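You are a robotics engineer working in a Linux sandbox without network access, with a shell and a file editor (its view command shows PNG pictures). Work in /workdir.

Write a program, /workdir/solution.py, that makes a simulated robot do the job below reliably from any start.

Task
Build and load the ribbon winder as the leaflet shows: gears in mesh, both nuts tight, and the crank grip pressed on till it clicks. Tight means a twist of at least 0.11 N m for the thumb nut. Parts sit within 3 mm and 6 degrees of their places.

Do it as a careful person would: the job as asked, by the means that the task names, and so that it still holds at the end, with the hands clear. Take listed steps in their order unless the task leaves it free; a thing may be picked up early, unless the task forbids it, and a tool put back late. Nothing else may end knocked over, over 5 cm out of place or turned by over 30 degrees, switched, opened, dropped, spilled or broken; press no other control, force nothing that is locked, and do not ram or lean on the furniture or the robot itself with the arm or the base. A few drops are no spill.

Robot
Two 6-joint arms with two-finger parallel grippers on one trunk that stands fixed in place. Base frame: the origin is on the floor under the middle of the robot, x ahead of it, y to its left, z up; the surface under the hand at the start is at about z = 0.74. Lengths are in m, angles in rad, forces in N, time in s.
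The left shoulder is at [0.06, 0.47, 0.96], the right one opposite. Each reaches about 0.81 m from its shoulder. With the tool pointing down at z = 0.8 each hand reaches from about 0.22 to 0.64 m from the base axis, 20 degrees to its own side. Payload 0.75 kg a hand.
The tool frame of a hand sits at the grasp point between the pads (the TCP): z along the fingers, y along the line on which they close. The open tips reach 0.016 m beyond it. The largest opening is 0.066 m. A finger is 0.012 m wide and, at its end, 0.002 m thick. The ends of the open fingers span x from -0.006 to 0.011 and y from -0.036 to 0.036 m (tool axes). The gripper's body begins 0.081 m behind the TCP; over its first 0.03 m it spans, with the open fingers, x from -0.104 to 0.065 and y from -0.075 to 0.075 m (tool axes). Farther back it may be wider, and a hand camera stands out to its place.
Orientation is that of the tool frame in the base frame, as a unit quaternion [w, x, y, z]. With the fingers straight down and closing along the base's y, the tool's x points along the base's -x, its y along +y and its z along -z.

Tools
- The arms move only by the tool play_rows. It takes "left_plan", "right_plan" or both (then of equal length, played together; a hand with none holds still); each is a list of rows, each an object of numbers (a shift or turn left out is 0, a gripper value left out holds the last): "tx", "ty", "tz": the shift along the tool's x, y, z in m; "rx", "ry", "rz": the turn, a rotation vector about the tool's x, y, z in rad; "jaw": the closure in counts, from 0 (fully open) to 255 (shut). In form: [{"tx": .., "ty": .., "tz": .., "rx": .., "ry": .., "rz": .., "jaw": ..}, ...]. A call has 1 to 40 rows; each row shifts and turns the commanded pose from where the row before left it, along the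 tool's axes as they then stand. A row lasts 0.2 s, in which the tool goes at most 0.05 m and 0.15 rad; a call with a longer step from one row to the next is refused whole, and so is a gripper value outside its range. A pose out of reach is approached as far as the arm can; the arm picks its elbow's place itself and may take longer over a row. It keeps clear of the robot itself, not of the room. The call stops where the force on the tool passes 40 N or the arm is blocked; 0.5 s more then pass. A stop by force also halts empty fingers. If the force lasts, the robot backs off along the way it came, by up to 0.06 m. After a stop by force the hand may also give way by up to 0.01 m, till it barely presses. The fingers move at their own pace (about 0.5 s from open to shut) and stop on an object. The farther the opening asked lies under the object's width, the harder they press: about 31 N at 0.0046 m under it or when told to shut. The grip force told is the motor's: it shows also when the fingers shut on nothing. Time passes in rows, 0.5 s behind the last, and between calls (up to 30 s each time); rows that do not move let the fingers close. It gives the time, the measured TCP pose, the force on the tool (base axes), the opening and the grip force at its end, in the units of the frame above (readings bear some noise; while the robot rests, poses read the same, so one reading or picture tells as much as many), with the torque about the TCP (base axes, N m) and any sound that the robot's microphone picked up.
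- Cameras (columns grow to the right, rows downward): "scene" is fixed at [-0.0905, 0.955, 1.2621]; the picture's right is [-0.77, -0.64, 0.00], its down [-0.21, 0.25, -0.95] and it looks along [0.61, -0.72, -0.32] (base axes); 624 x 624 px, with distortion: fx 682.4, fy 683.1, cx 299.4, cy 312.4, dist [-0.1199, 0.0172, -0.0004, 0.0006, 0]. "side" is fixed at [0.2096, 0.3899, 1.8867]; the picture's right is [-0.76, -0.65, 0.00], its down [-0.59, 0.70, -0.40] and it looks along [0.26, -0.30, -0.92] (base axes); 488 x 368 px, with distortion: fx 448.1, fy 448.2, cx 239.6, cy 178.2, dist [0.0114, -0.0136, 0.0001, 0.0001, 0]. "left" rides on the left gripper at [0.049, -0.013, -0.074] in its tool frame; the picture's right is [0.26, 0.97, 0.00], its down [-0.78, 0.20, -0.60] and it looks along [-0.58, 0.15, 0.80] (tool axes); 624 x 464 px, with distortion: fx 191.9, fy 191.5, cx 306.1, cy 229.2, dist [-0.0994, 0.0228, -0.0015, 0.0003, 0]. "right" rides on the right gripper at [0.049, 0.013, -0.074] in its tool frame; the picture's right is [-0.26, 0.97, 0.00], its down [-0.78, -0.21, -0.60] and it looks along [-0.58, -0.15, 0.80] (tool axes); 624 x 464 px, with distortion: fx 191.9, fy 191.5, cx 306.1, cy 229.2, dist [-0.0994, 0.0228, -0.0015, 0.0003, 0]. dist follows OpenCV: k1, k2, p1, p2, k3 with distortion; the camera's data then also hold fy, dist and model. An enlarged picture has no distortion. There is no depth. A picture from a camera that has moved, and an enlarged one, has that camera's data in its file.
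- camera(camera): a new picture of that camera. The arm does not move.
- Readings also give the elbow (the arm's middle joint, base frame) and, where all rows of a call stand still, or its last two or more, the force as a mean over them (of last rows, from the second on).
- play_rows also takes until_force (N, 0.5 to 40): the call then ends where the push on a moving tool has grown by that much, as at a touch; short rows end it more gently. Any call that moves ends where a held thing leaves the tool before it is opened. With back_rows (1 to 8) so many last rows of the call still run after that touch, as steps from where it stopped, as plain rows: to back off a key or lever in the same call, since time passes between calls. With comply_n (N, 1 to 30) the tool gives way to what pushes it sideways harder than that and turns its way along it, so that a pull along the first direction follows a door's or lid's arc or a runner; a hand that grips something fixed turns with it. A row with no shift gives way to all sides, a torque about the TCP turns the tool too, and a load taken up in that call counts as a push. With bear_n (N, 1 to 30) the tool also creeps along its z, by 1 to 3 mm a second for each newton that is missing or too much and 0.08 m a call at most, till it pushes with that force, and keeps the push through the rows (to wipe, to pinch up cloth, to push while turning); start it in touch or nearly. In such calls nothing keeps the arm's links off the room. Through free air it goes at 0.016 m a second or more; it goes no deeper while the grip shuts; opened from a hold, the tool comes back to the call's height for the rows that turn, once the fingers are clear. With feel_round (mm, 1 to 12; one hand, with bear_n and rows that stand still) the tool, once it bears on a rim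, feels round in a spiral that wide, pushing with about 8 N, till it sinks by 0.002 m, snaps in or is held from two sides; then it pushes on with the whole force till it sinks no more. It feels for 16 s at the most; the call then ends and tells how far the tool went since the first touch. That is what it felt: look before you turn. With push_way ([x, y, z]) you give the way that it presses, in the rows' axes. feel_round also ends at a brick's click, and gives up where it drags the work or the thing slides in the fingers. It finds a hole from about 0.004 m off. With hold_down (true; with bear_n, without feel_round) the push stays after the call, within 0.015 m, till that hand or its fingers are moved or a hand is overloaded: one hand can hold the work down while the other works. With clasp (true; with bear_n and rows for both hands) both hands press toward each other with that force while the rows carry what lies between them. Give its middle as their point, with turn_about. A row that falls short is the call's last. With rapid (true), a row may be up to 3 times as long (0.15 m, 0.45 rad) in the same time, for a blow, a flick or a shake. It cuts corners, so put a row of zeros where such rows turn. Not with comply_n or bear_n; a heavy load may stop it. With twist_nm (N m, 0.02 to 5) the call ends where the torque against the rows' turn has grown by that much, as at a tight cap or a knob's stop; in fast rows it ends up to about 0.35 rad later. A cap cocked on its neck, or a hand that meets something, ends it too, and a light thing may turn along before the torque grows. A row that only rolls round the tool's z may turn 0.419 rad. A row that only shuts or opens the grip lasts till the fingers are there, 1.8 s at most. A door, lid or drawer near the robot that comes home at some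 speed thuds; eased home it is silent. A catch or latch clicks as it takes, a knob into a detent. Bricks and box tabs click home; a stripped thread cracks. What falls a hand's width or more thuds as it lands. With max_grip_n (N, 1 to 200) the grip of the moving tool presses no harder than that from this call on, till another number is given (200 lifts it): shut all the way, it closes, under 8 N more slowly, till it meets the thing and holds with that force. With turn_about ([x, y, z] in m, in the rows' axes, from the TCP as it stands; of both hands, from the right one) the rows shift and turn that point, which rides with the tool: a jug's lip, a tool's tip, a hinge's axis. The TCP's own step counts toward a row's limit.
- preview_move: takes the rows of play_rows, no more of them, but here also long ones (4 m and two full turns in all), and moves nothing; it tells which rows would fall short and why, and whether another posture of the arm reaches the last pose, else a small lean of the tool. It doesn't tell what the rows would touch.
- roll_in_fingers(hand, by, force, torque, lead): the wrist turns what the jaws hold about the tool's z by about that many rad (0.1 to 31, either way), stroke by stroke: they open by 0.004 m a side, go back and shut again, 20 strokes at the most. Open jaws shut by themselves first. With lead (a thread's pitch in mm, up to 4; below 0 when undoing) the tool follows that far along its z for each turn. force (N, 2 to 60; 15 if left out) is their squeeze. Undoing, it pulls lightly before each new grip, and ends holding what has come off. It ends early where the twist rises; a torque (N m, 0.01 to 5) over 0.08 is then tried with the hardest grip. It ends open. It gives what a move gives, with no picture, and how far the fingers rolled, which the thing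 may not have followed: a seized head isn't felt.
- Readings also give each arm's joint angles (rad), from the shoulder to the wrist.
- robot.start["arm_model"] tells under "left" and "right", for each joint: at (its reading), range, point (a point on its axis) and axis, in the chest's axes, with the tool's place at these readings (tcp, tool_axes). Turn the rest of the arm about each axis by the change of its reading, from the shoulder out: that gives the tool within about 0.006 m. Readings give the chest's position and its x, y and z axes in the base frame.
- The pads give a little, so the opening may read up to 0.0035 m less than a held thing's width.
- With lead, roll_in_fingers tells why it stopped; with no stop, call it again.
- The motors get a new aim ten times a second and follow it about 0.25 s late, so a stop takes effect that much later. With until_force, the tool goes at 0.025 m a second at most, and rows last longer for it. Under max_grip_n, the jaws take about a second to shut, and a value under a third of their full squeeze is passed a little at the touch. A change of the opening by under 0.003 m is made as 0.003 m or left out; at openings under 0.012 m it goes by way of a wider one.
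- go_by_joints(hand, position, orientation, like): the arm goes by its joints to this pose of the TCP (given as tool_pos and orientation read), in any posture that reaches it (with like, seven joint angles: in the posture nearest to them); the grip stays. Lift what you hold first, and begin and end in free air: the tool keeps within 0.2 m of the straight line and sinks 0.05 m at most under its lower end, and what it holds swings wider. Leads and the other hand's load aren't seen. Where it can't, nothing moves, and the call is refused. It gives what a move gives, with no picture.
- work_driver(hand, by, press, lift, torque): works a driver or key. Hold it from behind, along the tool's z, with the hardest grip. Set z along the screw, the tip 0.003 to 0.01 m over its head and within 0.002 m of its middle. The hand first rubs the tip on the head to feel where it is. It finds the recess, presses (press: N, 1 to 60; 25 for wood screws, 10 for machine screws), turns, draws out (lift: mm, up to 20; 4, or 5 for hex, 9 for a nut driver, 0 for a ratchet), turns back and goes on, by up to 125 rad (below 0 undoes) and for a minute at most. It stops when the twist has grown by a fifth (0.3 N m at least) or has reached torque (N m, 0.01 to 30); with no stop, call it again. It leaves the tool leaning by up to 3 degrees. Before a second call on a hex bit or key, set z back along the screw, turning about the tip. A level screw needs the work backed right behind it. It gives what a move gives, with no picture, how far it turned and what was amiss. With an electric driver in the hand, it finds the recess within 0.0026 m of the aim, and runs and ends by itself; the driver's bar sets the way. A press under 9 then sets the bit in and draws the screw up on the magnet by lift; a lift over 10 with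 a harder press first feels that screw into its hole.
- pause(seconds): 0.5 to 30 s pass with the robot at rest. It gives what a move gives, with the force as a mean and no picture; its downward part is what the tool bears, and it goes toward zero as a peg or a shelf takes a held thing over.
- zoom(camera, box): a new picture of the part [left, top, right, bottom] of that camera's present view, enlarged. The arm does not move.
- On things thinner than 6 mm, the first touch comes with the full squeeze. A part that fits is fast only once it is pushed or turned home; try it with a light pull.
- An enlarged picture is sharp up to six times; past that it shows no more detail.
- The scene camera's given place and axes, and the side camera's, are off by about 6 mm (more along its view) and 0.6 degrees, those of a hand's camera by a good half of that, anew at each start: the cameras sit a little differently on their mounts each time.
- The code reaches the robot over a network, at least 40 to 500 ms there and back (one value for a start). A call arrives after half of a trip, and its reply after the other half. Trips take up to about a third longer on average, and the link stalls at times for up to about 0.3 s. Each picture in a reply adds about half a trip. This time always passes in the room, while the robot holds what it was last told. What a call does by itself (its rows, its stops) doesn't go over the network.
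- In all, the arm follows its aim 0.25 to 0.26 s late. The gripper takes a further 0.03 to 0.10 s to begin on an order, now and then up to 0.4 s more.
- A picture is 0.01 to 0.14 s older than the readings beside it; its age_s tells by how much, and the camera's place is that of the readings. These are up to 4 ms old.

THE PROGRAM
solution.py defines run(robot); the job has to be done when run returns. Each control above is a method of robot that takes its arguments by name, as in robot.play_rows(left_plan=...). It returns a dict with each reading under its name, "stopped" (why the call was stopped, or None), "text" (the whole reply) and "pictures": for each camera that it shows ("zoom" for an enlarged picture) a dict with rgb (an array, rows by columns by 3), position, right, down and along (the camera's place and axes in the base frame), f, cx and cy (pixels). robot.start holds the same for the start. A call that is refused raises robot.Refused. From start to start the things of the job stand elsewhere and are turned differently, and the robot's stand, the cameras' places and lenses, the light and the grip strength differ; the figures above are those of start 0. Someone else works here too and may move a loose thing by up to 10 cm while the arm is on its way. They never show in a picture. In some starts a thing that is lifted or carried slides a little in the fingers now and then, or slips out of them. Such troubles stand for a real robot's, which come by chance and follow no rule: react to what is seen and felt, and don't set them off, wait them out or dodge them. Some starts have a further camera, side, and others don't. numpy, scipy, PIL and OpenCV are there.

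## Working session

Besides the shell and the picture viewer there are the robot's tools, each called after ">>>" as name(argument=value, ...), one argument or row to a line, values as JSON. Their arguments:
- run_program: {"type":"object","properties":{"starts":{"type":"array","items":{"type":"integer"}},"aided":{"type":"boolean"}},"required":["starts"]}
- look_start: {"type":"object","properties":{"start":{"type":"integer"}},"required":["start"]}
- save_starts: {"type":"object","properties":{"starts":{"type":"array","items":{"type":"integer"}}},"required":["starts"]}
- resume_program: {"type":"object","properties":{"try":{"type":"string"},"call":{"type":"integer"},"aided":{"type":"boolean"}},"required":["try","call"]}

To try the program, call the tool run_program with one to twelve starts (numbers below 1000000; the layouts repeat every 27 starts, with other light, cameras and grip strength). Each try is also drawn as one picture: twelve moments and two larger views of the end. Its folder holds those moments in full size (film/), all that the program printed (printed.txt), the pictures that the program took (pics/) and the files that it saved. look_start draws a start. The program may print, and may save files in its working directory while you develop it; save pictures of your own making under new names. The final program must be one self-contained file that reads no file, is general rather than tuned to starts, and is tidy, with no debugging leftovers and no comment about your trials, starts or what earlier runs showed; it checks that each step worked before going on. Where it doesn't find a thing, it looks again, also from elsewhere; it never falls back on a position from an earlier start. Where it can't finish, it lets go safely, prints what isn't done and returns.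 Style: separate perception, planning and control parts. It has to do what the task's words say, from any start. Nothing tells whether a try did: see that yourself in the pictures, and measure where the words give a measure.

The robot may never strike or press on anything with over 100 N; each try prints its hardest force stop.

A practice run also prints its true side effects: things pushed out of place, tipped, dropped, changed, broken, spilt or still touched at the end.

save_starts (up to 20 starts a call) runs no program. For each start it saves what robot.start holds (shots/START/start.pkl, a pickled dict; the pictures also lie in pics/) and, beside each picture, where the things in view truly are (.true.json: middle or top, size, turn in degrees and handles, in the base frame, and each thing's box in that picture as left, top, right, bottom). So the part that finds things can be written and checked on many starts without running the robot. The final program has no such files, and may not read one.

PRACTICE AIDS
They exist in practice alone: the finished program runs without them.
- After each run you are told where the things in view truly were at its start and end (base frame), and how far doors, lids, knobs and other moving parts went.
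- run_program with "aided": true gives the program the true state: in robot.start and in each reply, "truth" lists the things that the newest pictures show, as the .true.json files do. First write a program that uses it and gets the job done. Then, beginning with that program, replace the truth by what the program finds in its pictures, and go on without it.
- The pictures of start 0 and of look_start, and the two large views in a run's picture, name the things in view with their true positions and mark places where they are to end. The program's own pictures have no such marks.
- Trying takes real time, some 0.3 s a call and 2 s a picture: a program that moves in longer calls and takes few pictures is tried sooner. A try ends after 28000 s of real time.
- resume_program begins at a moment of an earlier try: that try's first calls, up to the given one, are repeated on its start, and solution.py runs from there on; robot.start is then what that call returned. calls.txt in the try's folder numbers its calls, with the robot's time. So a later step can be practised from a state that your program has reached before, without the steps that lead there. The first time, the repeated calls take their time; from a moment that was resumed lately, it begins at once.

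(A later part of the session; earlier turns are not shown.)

```bash
cd /workdir; cat src/00_head.py src/10_arm.py src/20_shapes.py src/25_scene.py
```

```text
"""Builds and loads the ribbon winder.

The file has five parts: geometry and models, perception, planning, control and the job itself.
Lengths are in metres unless a table says millimetres; poses are 4 x 4 matrices in the base frame.
"""
import functools
import itertools
from dataclasses import dataclass

import cv2
import numpy as np
from scipy import interpolate, ndimage
from scipy.spatial.transform import Rotation

MM = 0.001
DEG = np.pi / 180
UP = np.array([0.0, 0.0, 1.0])
BALL = np.vstack([np.eye(3), -np.eye(3), np.array(list(itertools.product((-1, 1), repeat=3))) / np.sqrt(3)])
SIDES = {"right": -1, "left": 1}


class Trouble(Exception):
    """A step that did not work out."""


# ======================================================================================
# Geometry
# ======================================================================================

def rot(vector):
    return cv2.Rodrigues(np.asarray(vector, float))[0]


def rotvec(matrix):
    return Rotation.from_matrix(matrix).as_rotvec()


def ry(angle):
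    c, s = np.cos(angle), np.sin(angle)
    return np.array([[c, 0, s], [0, 1, 0], [-s, 0, c]])


def rz(angle):
    c, s = np.cos(angle), np.sin(angle)
    return np.array([[c, -s, 0], [s, c, 0], [0, 0, 1]])


def frame(axes=np.eye(3), origin=(0, 0, 0)):
    pose = np.eye(4)
    pose[:3, :3], pose[:3, 3] = axes, origin
    return pose


def shift(x, y, z):
    return frame(origin=(x, y, z))


def inv(pose):
    return frame(pose[:3, :3].T, -pose[:3, :3].T @ pose[:3, 3])


def apply(pose, points):
    return np.asarray(points) @ pose[:3, :3].T + pose[:3, 3]


def twisted(pose, twist):
    """The pose turned about its own origin by twist[:3] and moved by twist[3:], in base axes."""
    return frame(rot(twist[:3]) @ pose[:3, :3], pose[:3, 3] + twist[3:])


def twist_between(start, end):
    return np.r_[rotvec(end[:3, :3] @ start[:3, :3].T), end[:3, 3] - start[:3, 3]]


def raised(pose, height):
    return shift(0, 0, height) @ pose


def norm(vectors):
    return np.linalg.norm(vectors, axis=-1)


def unit(vectors):
    return vectors / (norm(vectors)[..., None] + 1e-12)


def wrap(angle):
    return (angle + np.pi) % (2 * np.pi) - np.pi


def ramp(values, low, high):
    return np.clip((values - low) / (high - low), 0, 1).astype(np.float32)


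def bearing(vector):
    return np.arctan2(vector[1], vector[0])


def yaw_of(pose):
    return bearing(pose[:3, 0])


def lean_of(pose):
    return np.arccos(np.clip(pose[2, 2], -1, 1))


def turn_onto(start, end):
    """The least rotation that takes one unit vector to another."""
    axis = np.cross(start, end)
    if norm(axis) < 1e-9:
        axis = 1e-9 * np.cross(start, [0.6, 0.8, 0])
    return rot(axis / norm(axis) * np.arctan2(norm(axis), start @ end))


# ======================================================================================
# Model of an arm and its gripper
# ======================================================================================

UPPER_ARM = np.array([0.06, 0.0, 0.3])
FOREARM = 0.3
HAND = 0.1997
JOINT_AXES = (2, 1, 1, 2, 1, 2)
JOINT_RANGE = np.array([[-2.9, 2.9], [-1.7, 1.22], [0.3, 3.0], [-2.9, 2.9], [-1.75, 2.1], [-2.9, 2.9]])
FULL_GAP = 0.066
FULL_SQUEEZE = 200
TIP = 0.016
PINCH = np.array([0.0036, 0.0, TIP])


class ArmModel:
    """Kinematics of one arm, with the joint offsets and the camera mount found by calibration."""

    def __init__(self, side, start):
        self.side = side
        self.signs = np.array([-1, 1, 1, -1, 1, -1]) if side == "left" else np.ones(6)
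        self.shoulder = np.add(start["chest position"], start["arm_model"][side]["point"][1])
        picture = start["pictures"][side]
        axes = Rotation.from_matrix(np.transpose([picture[key] for key in ("right", "down", "along")]))
        self.given_mount = inv(self.read_pose(start)) @ frame(axes.as_matrix(), picture["position"])
        self.errors = np.zeros(12)
        self.tint = np.zeros(2)

    @property
    def offsets(self):
        return self.errors[:6]

    @property
    def mount(self):
        return twisted(self.given_mount, self.errors[6:])

    def links(self, q):
        steps = (frame(rz(q[0]), self.shoulder), frame(ry(q[1])), frame(ry(q[2]), UPPER_ARM),
                 frame(rz(q[3]), FOREARM * UP), frame(ry(q[4])), frame(rz(q[5]), HAND * UP))
        return list(itertools.accumulate(steps, np.matmul))

    def forward(self, q):
        return self.links(q)[-1]

    def screws(self, q, point):
        """The twist about the point that each joint gives, as the columns of a matrix."""
        return np.array([np.r_[link[:3, axis], np.cross(link[:3, axis], point - link[:3, 3])]
                         for link, axis in zip(self.links(q), JOINT_AXES)]).T

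    def inverse(self, pose):
        """The joint angles, elbow up, that give the pose; None if it is out of reach."""
        wrist = pose[:3, 3] - HAND * pose[:3, 2] - self.shoulder
        upper, crook = norm(UPPER_ARM), np.arctan2(UPPER_ARM[0], UPPER_ARM[2])
        cosine = (wrist @ wrist - upper ** 2 - FOREARM ** 2) / (2 * upper * FOREARM)
        if abs(cosine) > 1:
            return None
        bend = np.arccos(cosine)
        waist = bearing(wrist)
        shoulder = (np.arctan2(norm(wrist[:2]), wrist[2]) - crook
                    - np.arctan2(FOREARM * np.sin(bend), upper + FOREARM * cosine))
        rest = (rz(waist) @ ry(shoulder + bend + crook)).T @ pose[:3, :3]
        return np.array([waist, shoulder, bend + crook, bearing(rest[:, 2]), lean_of(rest),
                         np.arctan2(rest[2, 1], -rest[2, 0])])

    def read_pose(self, reply):
        w, x, y, z = reply[self.side + "_orientation"]
        return frame(Rotation.from_quat([x, y, z, w]).as_matrix(), reply[self.side + "_tool_pos"])

    def read_joints(self, reply):
        return np.array(reply[self.side + "_joint angles"])[[0, 1, 3, 4, 5, 6]] * self.signs

    def true_pose(self, reply):
        """Where the tool really is when the motors read as in the reply."""
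        q = self.read_joints(reply)
        return self.forward(q + self.offsets) @ inv(self.forward(q)) @ self.read_pose(reply)


def finger_ridges(back, gap, sign):
    """The four corners of a finger's section, so far behind its tip, in the tool frame."""
    low, high = -1.28 * MM - 0.358 * back, 8.58 * MM + 0.199 * back
    inner, outer = gap / 2 - 0.07 * MM + 0.1 * back, gap / 2 + 1.82 * MM + 0.443 * back
    return np.array([[x, sign * y, TIP - back] for x, y in
                     ((low, inner), (high, inner), (high, outer), (low, outer))])


class Hull:
    """A convex body between two four-cornered sections."""

    def __init__(self, front, back):
        self.corners = np.vstack([front, back])
        faces = [front, back] + [np.array([front[i - 1], front[i], back[i]]) for i in range(4)]
        normals = unit(np.array([np.cross(face[1] - face[0], face[2] - face[0]) for face in faces]))
        anchors = np.array([face[0] for face in faces])
        self.normals = normals * np.sign(np.sum(normals * (anchors - self.corners.mean(0)), 1))[:, None]
        self.levels = np.sum(self.normals * anchors, 1)

    @classmethod
    def box(cls, xs, ys, zs):
        ring = ((xs[0], ys[0]), (xs[1], ys[0]), (xs[1], ys[1]), (xs[0], ys[1]))
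        return cls(*(np.array([[x, y, z] for x, y in ring]) for z in zs))

    def skin(self, step):
        """Points all over the body's faces."""
        def spread(start, end):
            return np.linspace(start, end, int(np.max(norm(end - start)) / step) + 2).reshape(-1, 3)
        front, back = self.corners[:4], self.corners[4:]
        faces = [(front[i - 1], front[i], back[i - 1], back[i]) for i in range(4)] + [(*front[:2], *front[:1:-1])]
        return np.vstack([spread(*np.split(spread(np.array([a, c]), np.array([b, d])).reshape(-1, 2, 3), 2, 1))
                          for a, b, c, d in faces])

    def entry(self, eye, rays, margin):
        """How far each ray goes till it meets the body; infinite if it misses."""
        rate = rays @ self.normals.T
        with np.errstate(divide="ignore", invalid="ignore"):
            reach = (self.levels + margin - self.normals @ eye) / rate
        near, far = np.where(rate < 0, reach, 0).max(-1), np.where(rate >= 0, reach, np.inf).min(-1)
        return np.where(near < far, near, np.inf)


def finger_hulls(gap):
    hulls = []
    for sign in (1, -1):
        hulls.append(Hull(finger_ridges(0, gap, sign), finger_ridges(0.06, gap, sign)))
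        knuckle = [finger_ridges(back, gap, sign) for back in (0.045, 0.097)]
        knuckle[0][1:3, 0] += 0.002
        knuckle[1][1:3, 0] += 0.006
        hulls.append(Hull(*knuckle))
    return hulls


BODY_HULLS = [Hull.box((-0.107, 0.068), (-0.078, 0.078), (-0.14, -0.078)),
              Hull.box((0.03, 0.068), (-0.032, 0.032), (-0.09, -0.068))]


# ======================================================================================
# Models of the things
# ======================================================================================

class Shape:
    """A thing made of upright cylinders, with the edges that it shows. Given in millimetres.

    solids: (radius, bottom, top, x, y); rims: (radius, height, x, y); paths: polylines.
    """

    def __init__(self, solids=(), rims=(), paths=(), step=1.5):
        self.solids = np.array([(*solid, 0, 0)[:5] for solid in solids], float).reshape(-1, 5) * MM
        self.step = step * MM
        points, tangents = [], []
        for radius, height, x, y in ((*rim, 0, 0)[:4] for rim in rims):
            ring = circle(int(np.clip(2 * np.pi * radius / step, 14, 56)))
            points.append((ring * radius + [x, y, height]) * MM)
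            tangents.append(np.cross(UP, ring))
        for path in paths:
            for start, end in itertools.pairwise(np.array(path, float) * MM):
                line, along = self.segment(start, end)
                points.append(line)
                tangents.append(along)
        self.points, self.tangents = np.vstack(points), np.vstack(tangents)

    def skin(self):
        """Points all over the solids' surface."""
        rings = []
        for radius, bottom, top, x, y in self.solids:
            section = [(radius, z) for z in np.arange(bottom, top, 2 * MM)]
            section += [(r, z) for r in np.arange(radius, 0, -1.2 * MM) for z in (bottom, top)]
            rings += [circle(int(r / MM * 5) + 3) * r + [x, y, z] for r, z in section]
        return np.vstack(rings)

    def joined(self, shape, pose):
        """This shape with another, upright one standing in it."""
        whole = Shape.__new__(Shape)
        solids = shape.solids.copy()
        solids[:, 1:3] += pose[2, 3]
        solids[:, 3:] = solids[:, 3:] @ pose[:2, :2].T + pose[:2, 3]
        whole.step, whole.solids = self.step, np.vstack([self.solids, solids])
        whole.points = np.vstack([self.points, apply(pose, shape.points)])
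        whole.tangents = np.vstack([self.tangents, shape.tangents @ pose[:3, :3].T])
        return whole

    def segment(self, start, end):
        count = max(1, round(norm(end - start) / self.step))
        shares = (np.arange(count)[:, None] + 0.5) / count
        return start + (end - start) * shares, np.tile(unit(end - start), (count, 1))

    def outline(self, eye):
        """Pieces of the curved sides' outline as seen from the eye."""
        for radius, bottom, top, x, y in self.solids:
            toward = eye[:2] - (x, y)
            if top - bottom > 4 * MM and norm(toward) > 1.5 * radius:
                for angle in bearing(toward) + np.array([1, -1]) * np.arccos(radius / norm(toward)):
                    foot = np.array([x + radius * np.cos(angle), y + radius * np.sin(angle), 0])
                    yield self.segment(foot + (bottom + MM) * UP, foot + (top - MM) * UP)

    def edges(self, eye):
        """Points and tangents of the edges that show from the eye, all in the shape's own frame."""
        pieces = [(self.points, self.tangents), *self.outline(eye)]
        points, tangents = (np.vstack(column) for column in zip(*pieces))
        shown = ~self.hides(points, eye, -0.15 * MM)
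        return points[shown], tangents[shown]

    def hides(self, points, eye, margin):
        """Which of the points a solid, grown by the margin, hides from the eye."""
        radius, bottom, top = self.solids[:, :3].T
        way = (eye - points)[:, None]
        start = points[:, None, :2] - self.solids[:, 3:]
        a = np.sum(way[..., :2] ** 2, -1) + 1e-12
        b = np.sum(way[..., :2] * start, -1)
        root = np.sqrt(np.maximum(b * b - a * (np.sum(start ** 2, -1) - (radius + margin) ** 2), 0))
        levels = np.array([bottom - margin - points[:, 2:], top + margin - points[:, 2:]]) / (way[..., 2] + 1e-12)
        enter = np.maximum(np.maximum((-b - root) / a, levels.min(0)), 0)
        leave = np.minimum(np.minimum((-b + root) / a, levels.max(0)), 1)
        return (enter < leave).any(1)


class Lathe(Shape):
    """A smoothly turned thing, given by (radius, height) along its profile."""

    def __init__(self, profile, rims):
        super().__init__([(min(a[0], b[0]), a[1], b[1]) for a, b in itertools.pairwise(profile)], rims)
        lengths = np.r_[0, np.cumsum(norm(np.diff(profile, axis=0)))]
        self.profile = interpolate.PchipInterpolator(lengths, np.array(profile) * MM)
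        self.stations = np.arange(0.7, lengths[-1], 1.2)

    def outline(self, eye):
        (radius, height), (widening, rise) = self.profile(self.stations).T, self.profile(self.stations, 1).T
        cosine = (radius + widening / rise * (eye[2] - height)) / (norm(eye[:2]) + 1e-9)
        keep = abs(cosine) < 1
        for sign in (1, -1):
            angle = bearing(eye) + sign * np.arccos(np.clip(cosine, -1, 1))
            points = np.c_[radius * np.cos(angle), radius * np.sin(angle), height]
            normals = np.c_[rise * np.cos(angle), rise * np.sin(angle), -widening]
            yield points[keep], unit(np.cross(normals, eye - points))[keep]


def circle(count):
    angles = np.linspace(0, 2 * np.pi, count, endpoint=False)
    return np.c_[np.cos(angles), np.sin(angles), 0 * angles]


def rectangle(length, width, height):
    return [(x * length / 2, y * width / 2, height) for x, y in ((-1, -1), (1, -1), (1, 1), (-1, 1), (-1, -1))]


BOARD_SIZE = (259.3, 229.3, 14)
PLATE_SIZE = (223.9, 98.9, 9.6)
BOARD = Shape(paths=[rectangle(*BOARD_SIZE)], step=10)
PLATE = Shape(paths=[rectangle(*PLATE_SIZE)], step=8)


CRANK_X, IDLER_X, SPINDLE_X, SUPPLY_X = 72.4, 24.4, -6.1, -77.0
BASE = Shape(
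    solids=[(7, 9.6, 13, x) for x in (CRANK_X, IDLER_X, SPINDLE_X)]
    + [(3, 13, 37.5, CRANK_X), (2.5, 37.5, 46.5, CRANK_X), (3, 13, 30, IDLER_X), (3, 13, 76.5, SPINDLE_X),
       (2.5, 76.5, 85, SPINDLE_X), (9, 9.6, 35, SUPPLY_X), (26, 35, 38, SUPPLY_X), (4.5, 38, 69, SUPPLY_X),
       (2.5, 9.6, 69, -40.5, -38)],
    rims=[(7, 13, x) for x in (CRANK_X, IDLER_X, SPINDLE_X)] + [(26, 38, SUPPLY_X), (26, 35, SUPPLY_X)],
    paths=[rectangle(*PLATE_SIZE)], step=3.5)
PIN_X = 22.0
LARGE_GEAR = Shape(solids=[(32, 2, 6), (26.4, 0, 8), (11, 8, 23.9), (4.6, 8, 10, PIN_X), (3, 10, 22, PIN_X)],
                   rims=[(26.4, 8), (11, 8), (11, 23.9), (3.25, 24)])
HUB = Shape(solids=[(11, 8, 23.9)], rims=[(11, 23.9)])
PIN = Shape(solids=[(4.6, 8, 10), (3, 10, 22)], rims=[(4.6, 8), (4.6, 10), (3, 10), (3, 21), (2.2, 22)], step=1)
SMALL_GEAR = Shape(solids=[(19.6, 2, 6), (14.4, 0, 8), (8, 8, 17.9)], rims=[(14.4, 8), (8, 8), (8, 17.9), (3.25, 18)])
SPINDLE = Shape(solids=[(14.5, 2, 6), (7, 0, 22), (28.5, 22, 25), (4.95, 25, 63)],
                rims=[(28.5, 22), (28.5, 25), (4.95, 25), (4.95, 62.2), (3.25, 63)])
CORE = Shape(solids=[(20.3, 0, 25)], rims=[(20.3, 0), (20.3, 25), (6.1, 25)])
FLANGE = Shape(solids=[(28.6, 0, 3), (11, 3, 12)], rims=[(28.6, 0), (28.6, 3), (11, 3), (11, 12), (5.35, 12)])
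ROLL = Shape(solids=[(28.5, 0, 25)], rims=[(28.5, 0.3), (28.5, 25), (6, 25)])
NUT = Shape(solids=[(7, 0, 4), (12.25, 4, 13)], rims=[(7, 0), (12.25, 4.2), (12.25, 12.9), (2.8, 13)])
GRIP = Lathe(profile=[(6.45, 0), (6.45, 10), (6.25, 17), (6, 24), (6.3, 32), (7.4, 40), (7.35, 45), (6.2, 48.4), (4.2, 49.8)],
             rims=[(6.3, 0), (6.45, 10), (4.2, 49.8)])


@dataclass(eq=False)
class Part:
    """A loose part of the kit and its place on the base. Sizes in millimetres."""
    name: str
    shape: Shape
    colour: str
    blob: tuple        # radius of its patch of colour, and the patch's height over the ground
    pinch: tuple       # width and height at which the fingers take it
    post: tuple        # the x of its post on the base, the post's top and the part's seat
    squeeze: float = FULL_SQUEEZE
    pose: np.ndarray = None
    mounted: bool = False

    @property
    def middle(self):
        return UP * self.shape.solids[:, 2].max() / 2

    @property
    def rise(self):
        """How far its post reaches above its seat."""
        return (self.post[1] - self.post[2]) * MM

    @property
    def centre(self):
        return apply(self.pose, self.middle)

    @property
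    def radius(self):
        return norm(self.shape.skin - self.middle).max()


def make_kit():
    """The parts in the leaflet's order."""
    return [Part("large gear", LARGE_GEAR, "white", (28, 9), (22, 17), (CRANK_X, 46.5, 13)),
            Part("small gear", SMALL_GEAR, "yellow", (17, 9), (16, 14), (IDLER_X, 30, 13)),
            Part("geared spindle", SPINDLE, "black", (27, 24), (10, 32), (SPINDLE_X, 85, 13)),
            Part("empty core", CORE, "white", (19, 24), (40.6, 15), (SPINDLE_X, 85, 38), squeeze=6),
            Part("top flange", FLANGE, "blue", (27, 4), (22, 9), (SPINDLE_X, 85, 63)),
            Part("spindle nut", NUT, "yellow", (11, 9), (24.5, 5.5), (SPINDLE_X, 85, 76.5)),
            Part("crank nut", NUT, "yellow", (11, 9), (24.5, 5.5), (CRANK_X, 46.5, 37.5)),
            Part("crank grip", GRIP, "red", (12, 8), (14, 36), (CRANK_X, 35, 23)),
            Part("supply roll", ROLL, "red", (28, 22), (57, 15), (SUPPLY_X, 69, 38))]

MAP_AREA = ((0.0, 0.92), (-0.8, 0.8))
SEARCH_AREA = ((0.17, 0.8), (-0.62, 0.58))
NEAR_EDGE = 0.19
MAP_STEP = 1.5 * MM
MAP_CORNER = np.array(MAP_AREA)[:, 0]


def ground_grid(height, step, area):
    xs, ys = (np.arange(low, high, step) for low, high in area)
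    return np.dstack([*np.meshgrid(xs, ys, indexing="ij"), np.full((len(xs), len(ys)), height)])


def disc(radius, step):
    return cv2.getStructuringElement(cv2.MORPH_ELLIPSE, (2 * round(radius / step) + 1,) * 2)


class Relief:
    """The height of what stands on the table, at each place."""

    def __init__(self, table):
        self.heights = np.full(np.int32(np.ptp(MAP_AREA, axis=1) / MAP_STEP), table, np.float32)

    def cells(self, points):
        cells = np.clip(np.rint((points[..., :2] - MAP_CORNER) / MAP_STEP), 0, np.array(self.heights.shape) - 1)
        return cells[..., 0].astype(int), cells[..., 1].astype(int)

    def add_slab(self, pose, size):
        corners = apply(pose, np.array(rectangle(*size)[:4]) * MM)
        cv2.fillConvexPoly(self.heights, np.int32(self.cells(corners))[::-1].T.copy(), float(corners[:, 2].mean()))

    def add_points(self, points):
        np.maximum.at(self.heights, self.cells(points), points[:, 2])

    def under(self, points):
        return self.heights[self.cells(points)]

    def resting(self, shape, pose):
        """The pose, let down or lifted till the shape rests on the relief."""
        points = apply(pose, shape.skin)
        return raised(pose, np.percentile(self.under(points) - points[:, 2], 99))

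    def bears(self, shape, pose):
        """Whether the shape would stay as it is when let down on the relief."""
        points = apply(self.resting(shape, pose), shape.skin)
        feet = points[points[:, 2] - self.under(points) < 1.5 * MM, :2]
        return cv2.pointPolygonTest(cv2.convexHull(np.float32(feet / MM)), points[:, :2].mean(0) / MM, True) > -3


class Scene:
    """What is known of the things on the table."""

    def __init__(self, boards, base):
        self.boards, self.base = boards, base
        self.table = boards[0][2, 3]
        self.parts = make_kit()

    def holds(self, points):
        """Which points lie in the kit's part of the table, short of the leaflet and the other goods."""
        xs, ys = np.array([board[:2, 3] for board in self.boards]).T
        return ((points[..., 0] > NEAR_EDGE + 0.02) & (points[..., 0] < xs.max() + 0.135)
                & (points[..., 1] > ys.min() - 0.27) & (points[..., 1] < ys.max() + 0.25))

    def bodies(self, without=()):
        """Shape and pose of the base and of each part whose place is known."""
        return [(BASE, self.base)] + [(part.shape, part.pose) for part in self.parts
                                      if part.pose is not None and part not in without]

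    def ground(self):
        relief = Relief(self.table)
        relief.add_slab(self.base, PLATE_SIZE)
        for board in self.boards:
            relief.add_slab(board, BOARD_SIZE)
        return relief

    def relief(self, without=()):
        relief = self.ground()
        for shape, pose in self.bodies(without):
            relief.add_points(apply(pose, shape.skin))
        return relief

    def seat(self, part):
        """The pose that the part is to have on the base."""
        x, _, height = np.array(part.post) * MM
        place = np.array([x, 0, height])
        if part.shape is GRIP:
            place += rz(yaw_of(inv(self.base) @ self.parts[0].pose)) @ (PIN_X * MM, 0, 0)
        return self.base @ shift(*place)

    def move_base(self, pose):
        for part in self.parts:
            if part.mounted:
                part.pose = pose @ inv(self.base) @ part.pose
        self.base = pose
```

```bash
cd /workdir; cat src/30_view.py src/35_calib.py
```

```text
# ======================================================================================
# Perception: pictures and edges
# ======================================================================================

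class View:
    """A picture from a hand's camera, with the readings of the moment."""

    def __init__(self, picture, model, reply):
        self.model, self.reply = model, reply
        self.gap = reply[model.side + "_finger_gap"]
        self.image = cv2.GaussianBlur(picture["rgb"].astype(np.float32), (0, 0), 0.6)
        self.size = np.array(self.image.shape[1::-1])
        self.focal = np.array([picture["f"], picture.get("fy", picture["f"])])
        self.centre = np.array([picture["cx"], picture["cy"]]) - 0.5
        self.distortion = np.array(picture.get("dist", np.zeros(5)), float)
        self.finger_depth = None
        self.update()

    def update(self):
        """Takes over the arm's present calibration."""
        self.tool = self.model.true_pose(self.reply)
        self.pose = self.tool @ self.model.mount
        self.eye = self.pose[:3, 3]

    def project(self, points):
        local = (points - self.eye) @ self.pose[:3, :3]
        flat = local[..., :2] / np.maximum(local[..., 2:], np.maximum(1e-4, norm(local)[..., None] / 3))
        x, y = flat[..., 0], flat[..., 1]
        k1, k2, p1, p2, k3 = self.distortion
        r2 = x * x + y * y
        gain = 1 + r2 * (k1 + r2 * (k2 + r2 * k3))
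        return np.stack([x * gain + 2 * p1 * x * y + p2 * (r2 + 2 * x * x),
                         y * gain + 2 * p2 * x * y + p1 * (r2 + 2 * y * y)], -1) * self.focal + self.centre

    def rays(self, pixels):
        """Unit rays through the pixels, in the camera's axes."""
        flat = ((pixels - self.centre) / self.focal).reshape(-1, 1, 2)
        flat = cv2.undistortPointsIter(flat, np.eye(3), self.distortion, None, None, (3, 12, 1e-5))[:, 0]
        return unit(np.c_[flat, np.ones(len(flat))]).reshape(*pixels.shape[:-1], 3)

    def sample(self, pixels, image=None, mode=cv2.INTER_LINEAR):
        image = self.image if image is None else image
        grid = pixels.reshape(len(pixels), -1, 2).astype(np.float32)
        values = cv2.remap(image, grid, None, mode, borderMode=cv2.BORDER_REPLICATE)
        return values.reshape(pixels.shape[:-1] + image.shape[2:])

    def clear(self, pixels, distance):
        """Which pixels lie in the picture with no finger nearer than the distance."""
        if self.finger_depth is None:
            mount = self.model.mount
            grid = np.dstack(np.meshgrid(*(np.arange(0.0, size + 2, 3) for size in self.size)))
            rays = self.rays(grid) @ mount[:3, :3].T
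            depth = np.min([hull.entry(mount[:3, 3], rays, 0.5 * MM) for hull in finger_hulls(self.gap)], 0)
            depth[rays[..., 2] < -0.05] = 0
            self.finger_depth = cv2.erode(np.minimum(depth, 9).astype(np.float32), np.ones((3, 3)))
        inside = np.all((pixels > 2) & (pixels < self.size - 3), -1)
        return inside & (self.sample(pixels / 3, self.finger_depth, cv2.INTER_NEAREST) > distance)

    def sees(self, points):
        return self.clear(self.project(points), norm(points - self.eye))

    def tints(self):
        """Per pixel: the logarithms of green over red and of blue over red, and the brightness."""
        logs = np.log(self.image + 4)
        return np.dstack([logs[..., 1:] - logs[..., :1] - self.model.tint, self.image.max(2)]).astype(np.float32)

    def paint(self, colour):
        """A picture of how much each pixel has of a part's colour."""
        green, blue, bright = self.tints().transpose(2, 0, 1)
        return {"red": lambda: ramp(green, -0.5, -0.8),
                "yellow": lambda: ramp(green - blue, 0.45, 0.9) * ramp(green, -0.6, -0.45),
                "blue": lambda: ramp(blue - green, 0.2, 0.4) * ramp(blue, 0.4, 0.7),
                "white": lambda: 2 * np.log(self.image[..., 2] + 20),
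                "black": lambda: -np.log(bright + 10)}[colour]()

    def uncovered(self, bodies):
        """A picture that is zero where the bodies show, and one elsewhere."""
        mask = np.ones(self.image.shape[:2], np.float32)
        for shape, pose in bodies:
            for radius, bottom, top, x, y in shape.solids:
                rims = np.vstack([circle(16) * (radius + 1.5 * MM) + [x, y, z] for z in (bottom, top + MM)])
                if (apply(inv(self.pose) @ pose, rims)[:, 2] > 0).all():
                    cv2.fillConvexPoly(mask, cv2.convexHull(np.int32(self.project(apply(pose, rims)))), 0)
        return mask

    def gradients(self):
        soft = cv2.GaussianBlur(np.sqrt(self.image), (0, 0), np.clip(self.focal[0] / 400, 0.6, 2.5))
        return [cv2.Sobel(soft, cv2.CV_32F, *order, scale=np.clip(self.focal[0] / 400, 1, 2.5))
                for order in ((1, 0), (0, 1))]


@dataclass
class Matches:
    """Edge points of a model against the edges found beside them in one picture."""
    rows: np.ndarray       # pixels that each point moves across its edge, per twist of the model
    misses: np.ndarray     # pixels from each point to the edge found
    weights: np.ndarray    # zero where no edge was found
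    pixels: np.ndarray

    def normal_equations(self, tolerance):
        weights = self.weights / (1 + (self.misses / tolerance) ** 2) / tolerance ** 2
        return self.rows.T @ (self.rows * weights[:, None]), self.rows.T @ (weights * self.misses)

    def support(self, tolerance):
        """How many of the points lie on an edge."""
        return np.sum(self.weights * np.exp(-0.5 * (self.misses / tolerance) ** 2))


def shown_edges(view, shape, pose, others=(), behind_fingers=True):
    """The model's edge points that the view shows: places, pixels and edge normals in the picture."""
    points, tangents = shape.edges(apply(inv(pose), view.eye))
    points, tangents = apply(pose, points), tangents @ pose[:3, :3].T
    pixels = view.project(points)
    along = view.project(points + 0.1 * MM * tangents) - pixels
    keep = np.ones(len(points), bool)
    if behind_fingers and len(points):
        keep = view.clear(pixels, norm(points - view.eye) + 3 * MM)
    for other, place in others:
        keep &= ~other.hides(apply(inv(place), points), apply(inv(place), view.eye), 0.7 * MM)
    return points[keep], pixels[keep], unit(along[keep] @ [[0, 1], [-1, 0]])


def match_edges(view, shape, pose, reach, others=(), region=None, behind_fingers=True):
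    """Looks across each shown edge point, so many pixels either way, for the best edge.

    With a region (a picture of values from 0 to 1) only its border counts.
    """
    points, pixels, normals = shown_edges(view, shape, pose, others, behind_fingers)
    if not len(points):
        return Matches(np.zeros((0, 6)), np.zeros(0), np.zeros(0), pixels)
    step = 0.5 if reach < 8 else 1.0
    offsets = np.arange(-reach - 2, reach + 2.01, step)
    line = pixels[:, None] + normals[:, None] * offsets[:, None]
    colours = view.sample(line)
    strength = norm(ndimage.gaussian_filter1d(colours, 0.6 / step, 1, order=1, mode="nearest")) / step
    contrast = strength / (2 * np.sqrt(colours.mean(2) + 8))
    merit = np.sqrt(contrast) * np.exp(-0.5 * (offsets / (0.7 * reach)) ** 2)
    merit[:, 1:-1] *= (strength[:, 1:-1] >= strength[:, :-2]) & (strength[:, 1:-1] >= strength[:, 2:])
    merit[:, abs(offsets) > reach] = 0
    if behind_fingers:
        merit *= view.clear(line, norm(points - view.eye)[:, None] + 3 * MM)
    if region is not None:
        drop = view.sample(line - 2 * normals[:, None], region) - view.sample(line + 2 * normals[:, None], region)
        merit *= drop ** 2 * (drop > 0.3)
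    index, best = np.arange(len(points)), np.clip(merit.argmax(1), 1, len(offsets) - 2)
    before, peak, after = (strength[index, best + side] for side in (-1, 0, 1))
    misses = offsets[best] + step * np.clip((after - before) / (2 * (2 * peak - before - after) + 1e-6), -1, 1)
    weights = (merit[index, best] > 0) * np.clip((contrast[index, best] - 0.1) / 0.4, 0, 1)
    moved = view.project(points[:, None] + 0.1 * MM * np.eye(3)) - pixels[:, None]
    slopes = np.einsum("nij,nj->ni", moved, normals) / (0.1 * MM)
    return Matches(np.c_[np.cross(points - pose[:3, 3], slopes), slopes], misses, weights, pixels)


# ======================================================================================
# Perception: calibration of the arms on the fingers, the two boards and the base plate
# ======================================================================================

TABLE_GUESS = 0.74
WORK_AREA = ((0.2, 0.76), (-0.58, 0.52))
WOOD_TINT = np.array([-0.15, -0.41])
ERROR_SPREAD = np.r_[np.array([1, 1, 1, 3, 3, 5]) * DEG, [0.35 * DEG] * 3, np.array([4, 3, 6]) * MM]
READING_SPREAD = np.r_[[0.05 * DEG] * 3, [0.25 * MM] * 3]


def balance_white(model, views):
    """Finds the camera's colour cast from the wood, which fills most of the work area."""
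    grid = ground_grid(TABLE_GUESS, 0.01, ((0.24, 0.42), (-0.5, 0.5)))
    model.tint = np.zeros(2)
    wood = np.vstack([view.sample(view.project(grid), view.tints())[view.sees(grid)] for view in views])
    unclipped = wood[:, 2] <= max(245, np.percentile(wood[:, 2], 20))
    model.tint = np.median(wood[unclipped, :2], 0) - WOOD_TINT


def surface_regions(view):
    """Pictures of how much each pixel looks like the grey boards and like the teal plate."""
    green, blue, bright = view.tints().transpose(2, 0, 1)
    teal = ramp(green, 0.15, 0.3) * ramp(blue - green, 0.3, 0.2)
    return {BOARD: ramp(blue, -0.26, -0.14) * ramp(green, 0.25, 0.12) * ramp(bright, 55, 80), PLATE: teal}


def finger_outline(gap):
    paths = []
    for sign in (1, -1):
        tip, near, far = (finger_ridges(back, gap, sign) / MM for back in (0, 0.022, 0.03))
        trim = np.array([0.6, 0, 0])
        paths += [path[::sign] for path in ([near[2], tip[2]], [tip[1] - trim, tip[0] + trim], [tip[0], far[0]])]
    return Shape(paths=paths, step=1.0)


def mount_rows(view, point):
    """The twist about the point that the camera gets from each error of its mount."""
    axes = view.tool[:3, :3]
    return np.block([[axes, np.zeros((3, 3))], [np.cross(axes.T, point - view.eye).T, axes]])


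def finger_equations(view, reach):
    """Normal equations for the camera's mount, from the outline of the open fingers."""
    bright = view.image.max(2)
    _, labels = cv2.connectedComponents((bright > 0.6 * np.median(bright[:40])).astype(np.uint8), connectivity=4)
    fingers = (labels != 1 + np.bincount(labels[:40].ravel())[1:].argmax()).astype(np.float32)
    matches = match_edges(view, finger_outline(view.gap), view.tool, reach, region=fingers, behind_fingers=False)
    matrix, vector = matches.normal_equations(max(0.4, reach / 4))
    rows = -mount_rows(view, view.tool[:3, 3])
    return rows.T @ matrix @ rows, rows.T @ vector, matches.support(1.0) / len(matches.misses)


def calibrate_mount(view):
    """Fits the camera's mount to a picture of the open fingers; True if it fits."""
    prior = np.diag(ERROR_SPREAD[6:] ** -2)
    for reach in (60, 50, 40, 25, 15, 8, 5, 3, 3, 3):
        matrix, vector, share = finger_equations(view, reach)
        view.model.errors[6:] += np.linalg.solve(matrix + prior, vector - prior @ view.model.errors[6:])
        view.update()
    return share > 0.7


def guess_slab(views, regions, shape, size, yaws, side=0):
    """The rough pose of a board or of the plate, from where the views show its colour."""
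    step = 0.005
    grid = ground_grid(TABLE_GUESS + size[2] * MM, step, WORK_AREA)
    votes, total = np.zeros((2,) + grid.shape[:2])
    for view, region in zip(views, regions):
        weight = view.sees(grid) / norm(grid - view.eye) ** 3
        votes += weight * view.sample(view.project(grid), region[shape])
        total += weight
    evidence = ((2 * votes - total) / (total + 1e-6)).astype(np.float32)
    offsets = ground_grid(0, step, ((-0.2, 0.2 + step / 2),) * 2)
    best = []
    for yaw in yaws:
        inside = np.all(abs(offsets @ rz(yaw))[..., :2] < np.array(size[:2]) * MM / 2, -1)
        score = cv2.filter2D(evidence, -1, inside.astype(np.float32), borderType=cv2.BORDER_CONSTANT) / inside.sum()
        score[grid[..., 1] * side < 0] = -1
        best.append((score.max(), yaw, *grid.reshape(-1, 3)[score.argmax(), :2]))
    _, yaw, x, y = max(best)
    return frame(rz(yaw), (x, y, TABLE_GUESS))


def loosened(matrix, vector, spread):
    """Normal equations of a twist that is itself uncertain by the spread."""
    gain = np.linalg.inv(np.eye(6) + matrix * spread ** 2)
    return gain @ matrix, gain @ vector


def calibrate_arms(models, finger_views, views):
    """Fits both arms' errors and the poses of the boards and the plate to the survey.

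    Gives these poses (gear board, spool board, plate), each with its origin on the table.
    """
    regions = [surface_regions(view) for view in views]
    shapes = (BOARD, BOARD, PLATE)
    poses = [guess_slab(views, regions, BOARD, BOARD_SIZE, np.arange(-24, 25, 4) * DEG, side) for side in (-1, 1)]
    poses.append(guess_slab(views, regions, PLATE, PLATE_SIZE, np.arange(0, 180, 6) * DEG))
    first = {model: 12 * index for index, model in enumerate(models)}
    spread = np.r_[ERROR_SPREAD, ERROR_SPREAD, [0.5, 0.1, 0.1] * 3, 0.01]
    for reach in (30, 30, 25, 20, 15, 10, 7, 5, 3, 3, 2, 2):
        matrix = np.diag(spread ** -2.0)
        vector = -matrix @ np.r_[models[0].errors, models[1].errors, np.zeros(9), poses[0][2, 3] - TABLE_GUESS]
        for view in finger_views:
            part = slice(first[view.model] + 6, first[view.model] + 12)
            own_matrix, own_vector, _ = finger_equations(view, 3)
            matrix[part, part] += own_matrix
            vector[part] += own_vector
        found = dict.fromkeys(models, 0)
        for (view, region), (index, pose) in itertools.product(zip(views, regions), enumerate(poses)):
            matches = match_edges(view, shapes[index], pose, reach, region=region[shapes[index]])
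            found[view.model] += matches.support(0.7)
            model, origin = view.model, pose[:3, 3]
            rows = np.zeros((6, 34))
            rows[:, first[model]:first[model] + 12] = -np.c_[
                model.screws(model.read_joints(view.reply) + model.offsets, origin), mount_rows(view, origin)]
            rows[[2, 3, 4, 5], [24 + 3 * index, 25 + 3 * index, 26 + 3 * index, 33]] = 1
            own_matrix, own_vector = loosened(*matches.normal_equations(max(0.4, reach / 4)), READING_SPREAD)
            matrix += rows.T @ own_matrix @ rows
            vector += rows.T @ own_vector
        change = np.linalg.solve(matrix, vector)
        for model in models:
            model.errors += change[first[model]:first[model] + 12]
        poses = [twisted(pose, np.r_[0, 0, change[24 + 3 * index:27 + 3 * index], change[33]])
                 for index, pose in enumerate(poses)]
        for view in finger_views + views:
            view.update()
    if min(found.values()) < 200:
        raise Trouble("the arms could not be calibrated on the boards")
    return poses
```

```bash
cd /workdir; cat src/40_fit.py
```

```text
# ======================================================================================
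# Perception: poses of things
# ======================================================================================

def spread_of(turn=0.0, lean=0.0, side=0.0, height=0.0):
    """How far a pose may be off, in degrees and millimetres, as a twist in base axes."""
    return np.maximum([lean * DEG, lean * DEG, turn * DEG, side * MM, side * MM, height * MM], 1e-7)


def pixels_per_metre(view, pose):
    return view.focal[0] / norm(pose[:3, 3] - view.eye)


def refine(views, shape, guess, spread, reaches, others=(), regions=None):
    """Fits a pose to the edges in the views, looking so many millimetres round the model each time."""
    pose = guess
    for reach in reaches:
        matrix = np.diag(spread ** -2.0)
        vector = matrix @ twist_between(pose, guess)
        for view, region in zip(views, regions or itertools.repeat(None)):
            pixels = max(1.5, reach * MM * pixels_per_metre(view, pose))
            matches = match_edges(view, shape, pose, pixels, others, region)
            own_matrix, own_vector = matches.normal_equations(max(0.6, pixels / 3))
            matrix, vector = matrix + own_matrix / 3, vector + own_vector / 3
        pose = twisted(pose, np.linalg.solve(matrix, vector))
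    return pose


def edge_count(views, shape, pose, others=()):
    """How many of the model's edge points lie on edges, and how many should."""
    found = shown = 0
    for view in views:
        pixels = max(0.6, 0.25 * MM * pixels_per_metre(view, pose))
        matches = match_edges(view, shape, pose, 3 * pixels, others)
        found, shown = found + matches.support(pixels), shown + len(matches.misses)
    return found, shown


def slide(views, shape, pose, radius, others=(), step=MM):
    """The pose moved over the table to where the most edges agree with it, and that agreement."""
    offsets = ground_grid(0, step, ((-radius, radius + step / 2),) * 2).reshape(-1, 3)
    merit = np.zeros(len(offsets))
    for view in views:
        points, _, normals = shown_edges(view, shape, pose, others)
        if len(points):
            pixels = view.project(points + offsets[:, None])
            across = sum(view.sample(pixels, gradient) * normal[:, None]
                         for gradient, normal in zip(view.gradients, normals.T))
            merit += (np.minimum(norm(across) / 3, 1) - 0.35).sum(1)
    return shift(*offsets[merit.argmax()]) @ pose, merit.max()


def colour_spots(views, scene, part, count):
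    """The likeliest places of a part's colour that no known thing accounts for, each with its strength."""
    step, (radius, height) = 0.003, np.array(part.blob) * MM
    grid = ground_grid(0, step, SEARCH_AREA)
    grid[..., 2] = scene.ground().under(grid) + height
    total, weights = np.zeros((2,) + grid.shape[:2], np.float32)
    for view in views:
        pixels, distance, paint = view.project(grid), norm(grid - view.eye), view.paint(part.colour)
        weight = view.clear(pixels, distance) * view.sample(pixels, view.uncovered(scene.bodies([part])))
        weight = weight * (view.eye[2] - grid[..., 2]).clip(0) ** 2 / distance ** 4
        total += weight * view.sample(pixels, paint)
        weights += weight
    seen = np.float32(weights > 0.5)
    mean = seen * total / (weights + 1e-9)
    inner, outer = (disc(size, step).astype(np.float32) for size in (radius, 0.006))
    around = cv2.filter2D(mean, -1, outer) / (cv2.filter2D(seen, -1, outer) + 1e-3)
    around[cv2.filter2D(seen, -1, outer) < 3] = np.nan
    ring = [np.roll(around, cell, (0, 1)) for cell in np.rint(circle(12)[:, :2] * (radius + 0.012) / step).astype(int)]
    level = np.sort(np.nan_to_num(ring, nan=-9), 0)[-4]
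    cover = cv2.filter2D(seen, -1, inner)
    strength = (cv2.filter2D(mean, -1, inner) - level * cover) / inner.sum() * (level > -9) * (cover > 0.5 * inner.sum())
    strength *= scene.holds(grid)
    spots = []
    for _ in range(count):
        best = np.unravel_index(strength.argmax(), strength.shape)
        spots.append((grid[best], strength[best]))
        strength[norm(grid[..., :2] - grid[best][:2]) < 1.5 * radius + 0.005] = 0
    return spots


def nearest_views(views, point, count):
    shown = [view for view in views if view.sees(point[None])[0]]
    return sorted(shown, key=lambda view: norm(point - view.eye) / view.focal[0])[:count]


def attitudes(leans, spacing):
    """Turns of a part that lean its axis by each of the angles to all sides; all in degrees."""
    return [rz(yaw) @ ry(lean * DEG) for lean in leans
            for yaw in np.linspace(0, 2 * np.pi, max(1, round(360 * np.sin(lean * DEG) / spacing)), endpoint=False)]


def usual_attitudes(part):
    return attitudes([0, 89] if part.shape is GRIP else [0], 12)


def turned_to_pin(views, gear, others=()):
    """The large gear's pose, turned about its axis till the pin's edges agree with those on the gear's smooth face."""
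    merits = []
    turns = [gear @ frame(rz(angle)) for angle in np.arange(0, 360, 2) * DEG]
    for pose in turns:
        merits.append(0)
        for view in views:
            points, pixels, normals = shown_edges(view, PIN, pose @ shift(PIN_X * MM, 0, 0), [(HUB, gear), *others])
            local, eye = apply(inv(gear), points), apply(inv(gear), view.eye)
            behind = norm((local + (local - eye) * (local[:, 2:] - 8 * MM) / (eye[2] - local[:, 2:]))[:, :2])
            on_face = behind < 25.5 * MM
            if on_face.any():
                across = sum(view.sample(pixels[on_face], gradient) * normal[:, None]
                             for gradient, normal in zip(view.gradients, normals[on_face].T))
                merits[-1] += (np.minimum(norm(across) / 1.5, 1) - 0.45).sum()
    return turns[np.argmax(merits)]


def fit_part(views, scene, part, centre, radius, turns, loose=False):
    """The best resting pose of the part near the centre, and the share of its edges that are seen.

    A loose fit lets the part lean freely, also on other things.
    """
    ground = scene.relief([part]) if loose else scene.ground()
    others = [body for body in scene.bodies([part]) if norm(body[1][:3, 3] - centre) < 0.2]
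    regions = [view.paint(part.colour) for view in views] if part.shape is GRIP else None
    guesses = [ground.resting(part.shape, frame(turn, centre - turn @ part.middle)) for turn in turns]
    slid = [slide(views, part.shape, guess, radius, others, max(MM, radius / 5)) for guess in guesses]
    fits = []
    for pose, _ in slid[:1] + sorted(slid[1:], key=lambda result: -result[1])[:8 if loose else 3]:
        level = spread_of(10, 2 if part.shape is GRIP else 0.3, 4, 1)
        for spread in [spread_of(15, 15, 4, 2), spread_of(5, 5, 3, 0.5)] if loose else [level]:
            reaches = np.geomspace(6, 0.5, 9) if regions else np.geomspace(2.5, 0.45, 6)
            pose = refine(views, part.shape, ground.resting(part.shape, pose), spread, reaches, others, regions)
        found, shown = edge_count(views, part.shape, pose, others)
        if loose and not ground.bears(part.shape, pose):
            found *= 0.7
        fits.append((found - 0.35 * shown, found / (shown + 10), pose))
    _, share, pose = max(fits, key=lambda fit: fit[0])
    return turned_to_pin(views, pose, others) if part.shape is LARGE_GEAR else pose, share


def find_part(views, scene, part):
    """Searches the views for a part; gives its rough pose, or None."""
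    best = (0.55, None)
    for spot, strength in colour_spots(views, scene, part, 4):
        near = nearest_views(views, spot, 3)
        if near and strength > 0.04:
            pose, share = fit_part(near, scene, part, spot, 0.008, usual_attitudes(part))
            best = max(best, (min(strength, 0.35) + share, pose), key=lambda found: found[0])
            if share > 0.55:
                break
    return best[1]


def read_scene(views, boards, plate):
    """The scene with the base turned the right way and with each part that the views show."""
    turned = (plate @ frame(rz(yaw)) for yaw in (0, np.pi))
    scene = Scene(boards, max(turned, key=lambda pose: edge_count(views, BASE, pose)[0]))
    for part in sorted(scene.parts, key=lambda part: -part.blob[0]):
        part.pose = find_part(views, scene, part)
    return scene


def examine(views, scene, part):
    """The part's exact pose from close pictures of its supposed place; None if it isn't there."""
    known = [part.pose[:3, :3]]
    pose, share = fit_part(views, scene, part, part.centre, 0.009, known * (part.shape is GRIP) + usual_attitudes(part))
    if share < 0.6:
        leans = (0, 25, 50, 70, 90) + (110, 180) * (part.shape not in (CORE, ROLL))
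        turns = known + attitudes(leans, 20 if part.shape is GRIP else 35)
        other, better = fit_part(views, scene, part, part.centre, 0.01, turns, loose=True)
        if better > share + 0.06:
            pose, share = other, better
    note("examine", part.name, round(share, 2), pose)
    return pose if share > 0.42 else None


def fit_held(view, part, held):
    """The pose of a held part in the tool's frame, and the share of its edges that are seen."""
    def fitted(guess, reach):
        spread = spread_of(1, 1.5 * reach, reach, 0.7 * reach)
        pose = refine([view], part.shape, view.tool @ guess, spread, np.geomspace(reach, 0.4, 7))
        found, shown = edge_count([view], part.shape, pose)
        return inv(view.tool) @ pose, found / (shown + 10)

    first = fitted(held, 1.5)
    if first[1] > 0.55:
        return first
    down, pivot = -UP @ view.tool[:3, :3], shift(*PINCH)
    slid = [shift(*(down * drop * MM)) @ pivot @ frame(ry(turn * DEG)) @ inv(pivot) @ held
            for drop in (-3, 0, 3, 6, 10, 14) for turn in (0, -12, 12, -25, 25)]
    best = max((fitted(guess, 3) for guess in slid), key=lambda fit: fit[1])
    return best if best[1] > first[1] + 0.05 else first


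def fit_on_post(view, scene, part):
    """The pose of a part that is somewhere on its post, and the share of its edges that are seen."""
    seat, others = scene.seat(part), [body for body in scene.bodies([part]) if body[0] is not BASE]
    guesses = [slide([view], part.shape, raised(seat, height), 0.4 * MM, others, 0.4 * MM)
               for height in np.arange(-2 * MM, part.rise + 2 * MM, MM)]
    pose = refine([view], part.shape, max(guesses, key=lambda guess: guess[1])[0], spread_of(0, 1, 0.1, 2),
                  np.geomspace(1.2, 0.4, 5), others)
    found, shown = edge_count([view], part.shape, pose, others)
    return turned_to_pin([view], pose) if part.shape is LARGE_GEAR else pose, found / (shown + 10)


def fit_pin(views, scene, gear):
    """The pose of the mounted large gear, turned exactly as its pin shows."""
    others = [body for body in scene.bodies([gear]) if body[0] is not BASE]
    return turned_to_pin(views, gear.pose, others)


def fit_base(views, scene, guess):
    """The base's pose near a guess, and the share of its edges that are seen."""
    shape, others = BASE, []
    for part in scene.parts:
        if part.mounted and part.shape in (LARGE_GEAR, SMALL_GEAR, SPINDLE, FLANGE):
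            shape = shape.joined(part.shape, inv(scene.base) @ part.pose)
        elif part.pose is not None and norm(part.centre - guess[:3, 3]) < 0.3:
            others.append((part.shape, guess @ inv(scene.base) @ part.pose if part.mounted else part.pose))
    pose = refine(views, shape, guess, spread_of(1.5, 0.3, 2.5, 1.5), np.geomspace(2.5, 0.4, 8), others)
    found, shown = edge_count(views, shape, pose, others)
    return pose, found / (shown + 10)


def find_base(views, scene):
    """Like fit_base, for a base that may have been moved or turned a good way."""
    regions = [surface_regions(view) for view in views]
    level = frame(rz(yaw_of(scene.base)), (*scene.base[:2, 3], scene.table))
    guesses = [level @ frame(rz(turn * DEG)) for turn in (0, -20, 20)]
    anywhere = guess_slab(views, regions, PLATE, PLATE_SIZE, np.arange(0, 180, 6) * DEG)
    anywhere[2, 3] = scene.table
    fits = []
    for guess in guesses + [anywhere, anywhere @ frame(rz(np.pi))]:
        guess = refine(views, PLATE, guess, spread_of(20, 0, 30, 0), np.geomspace(25, 1.5, 9),
                       regions=[region[PLATE] for region in regions])
        fits.append(fit_base(views, scene, guess))
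    return max(fits, key=lambda fit: fit[1])
```

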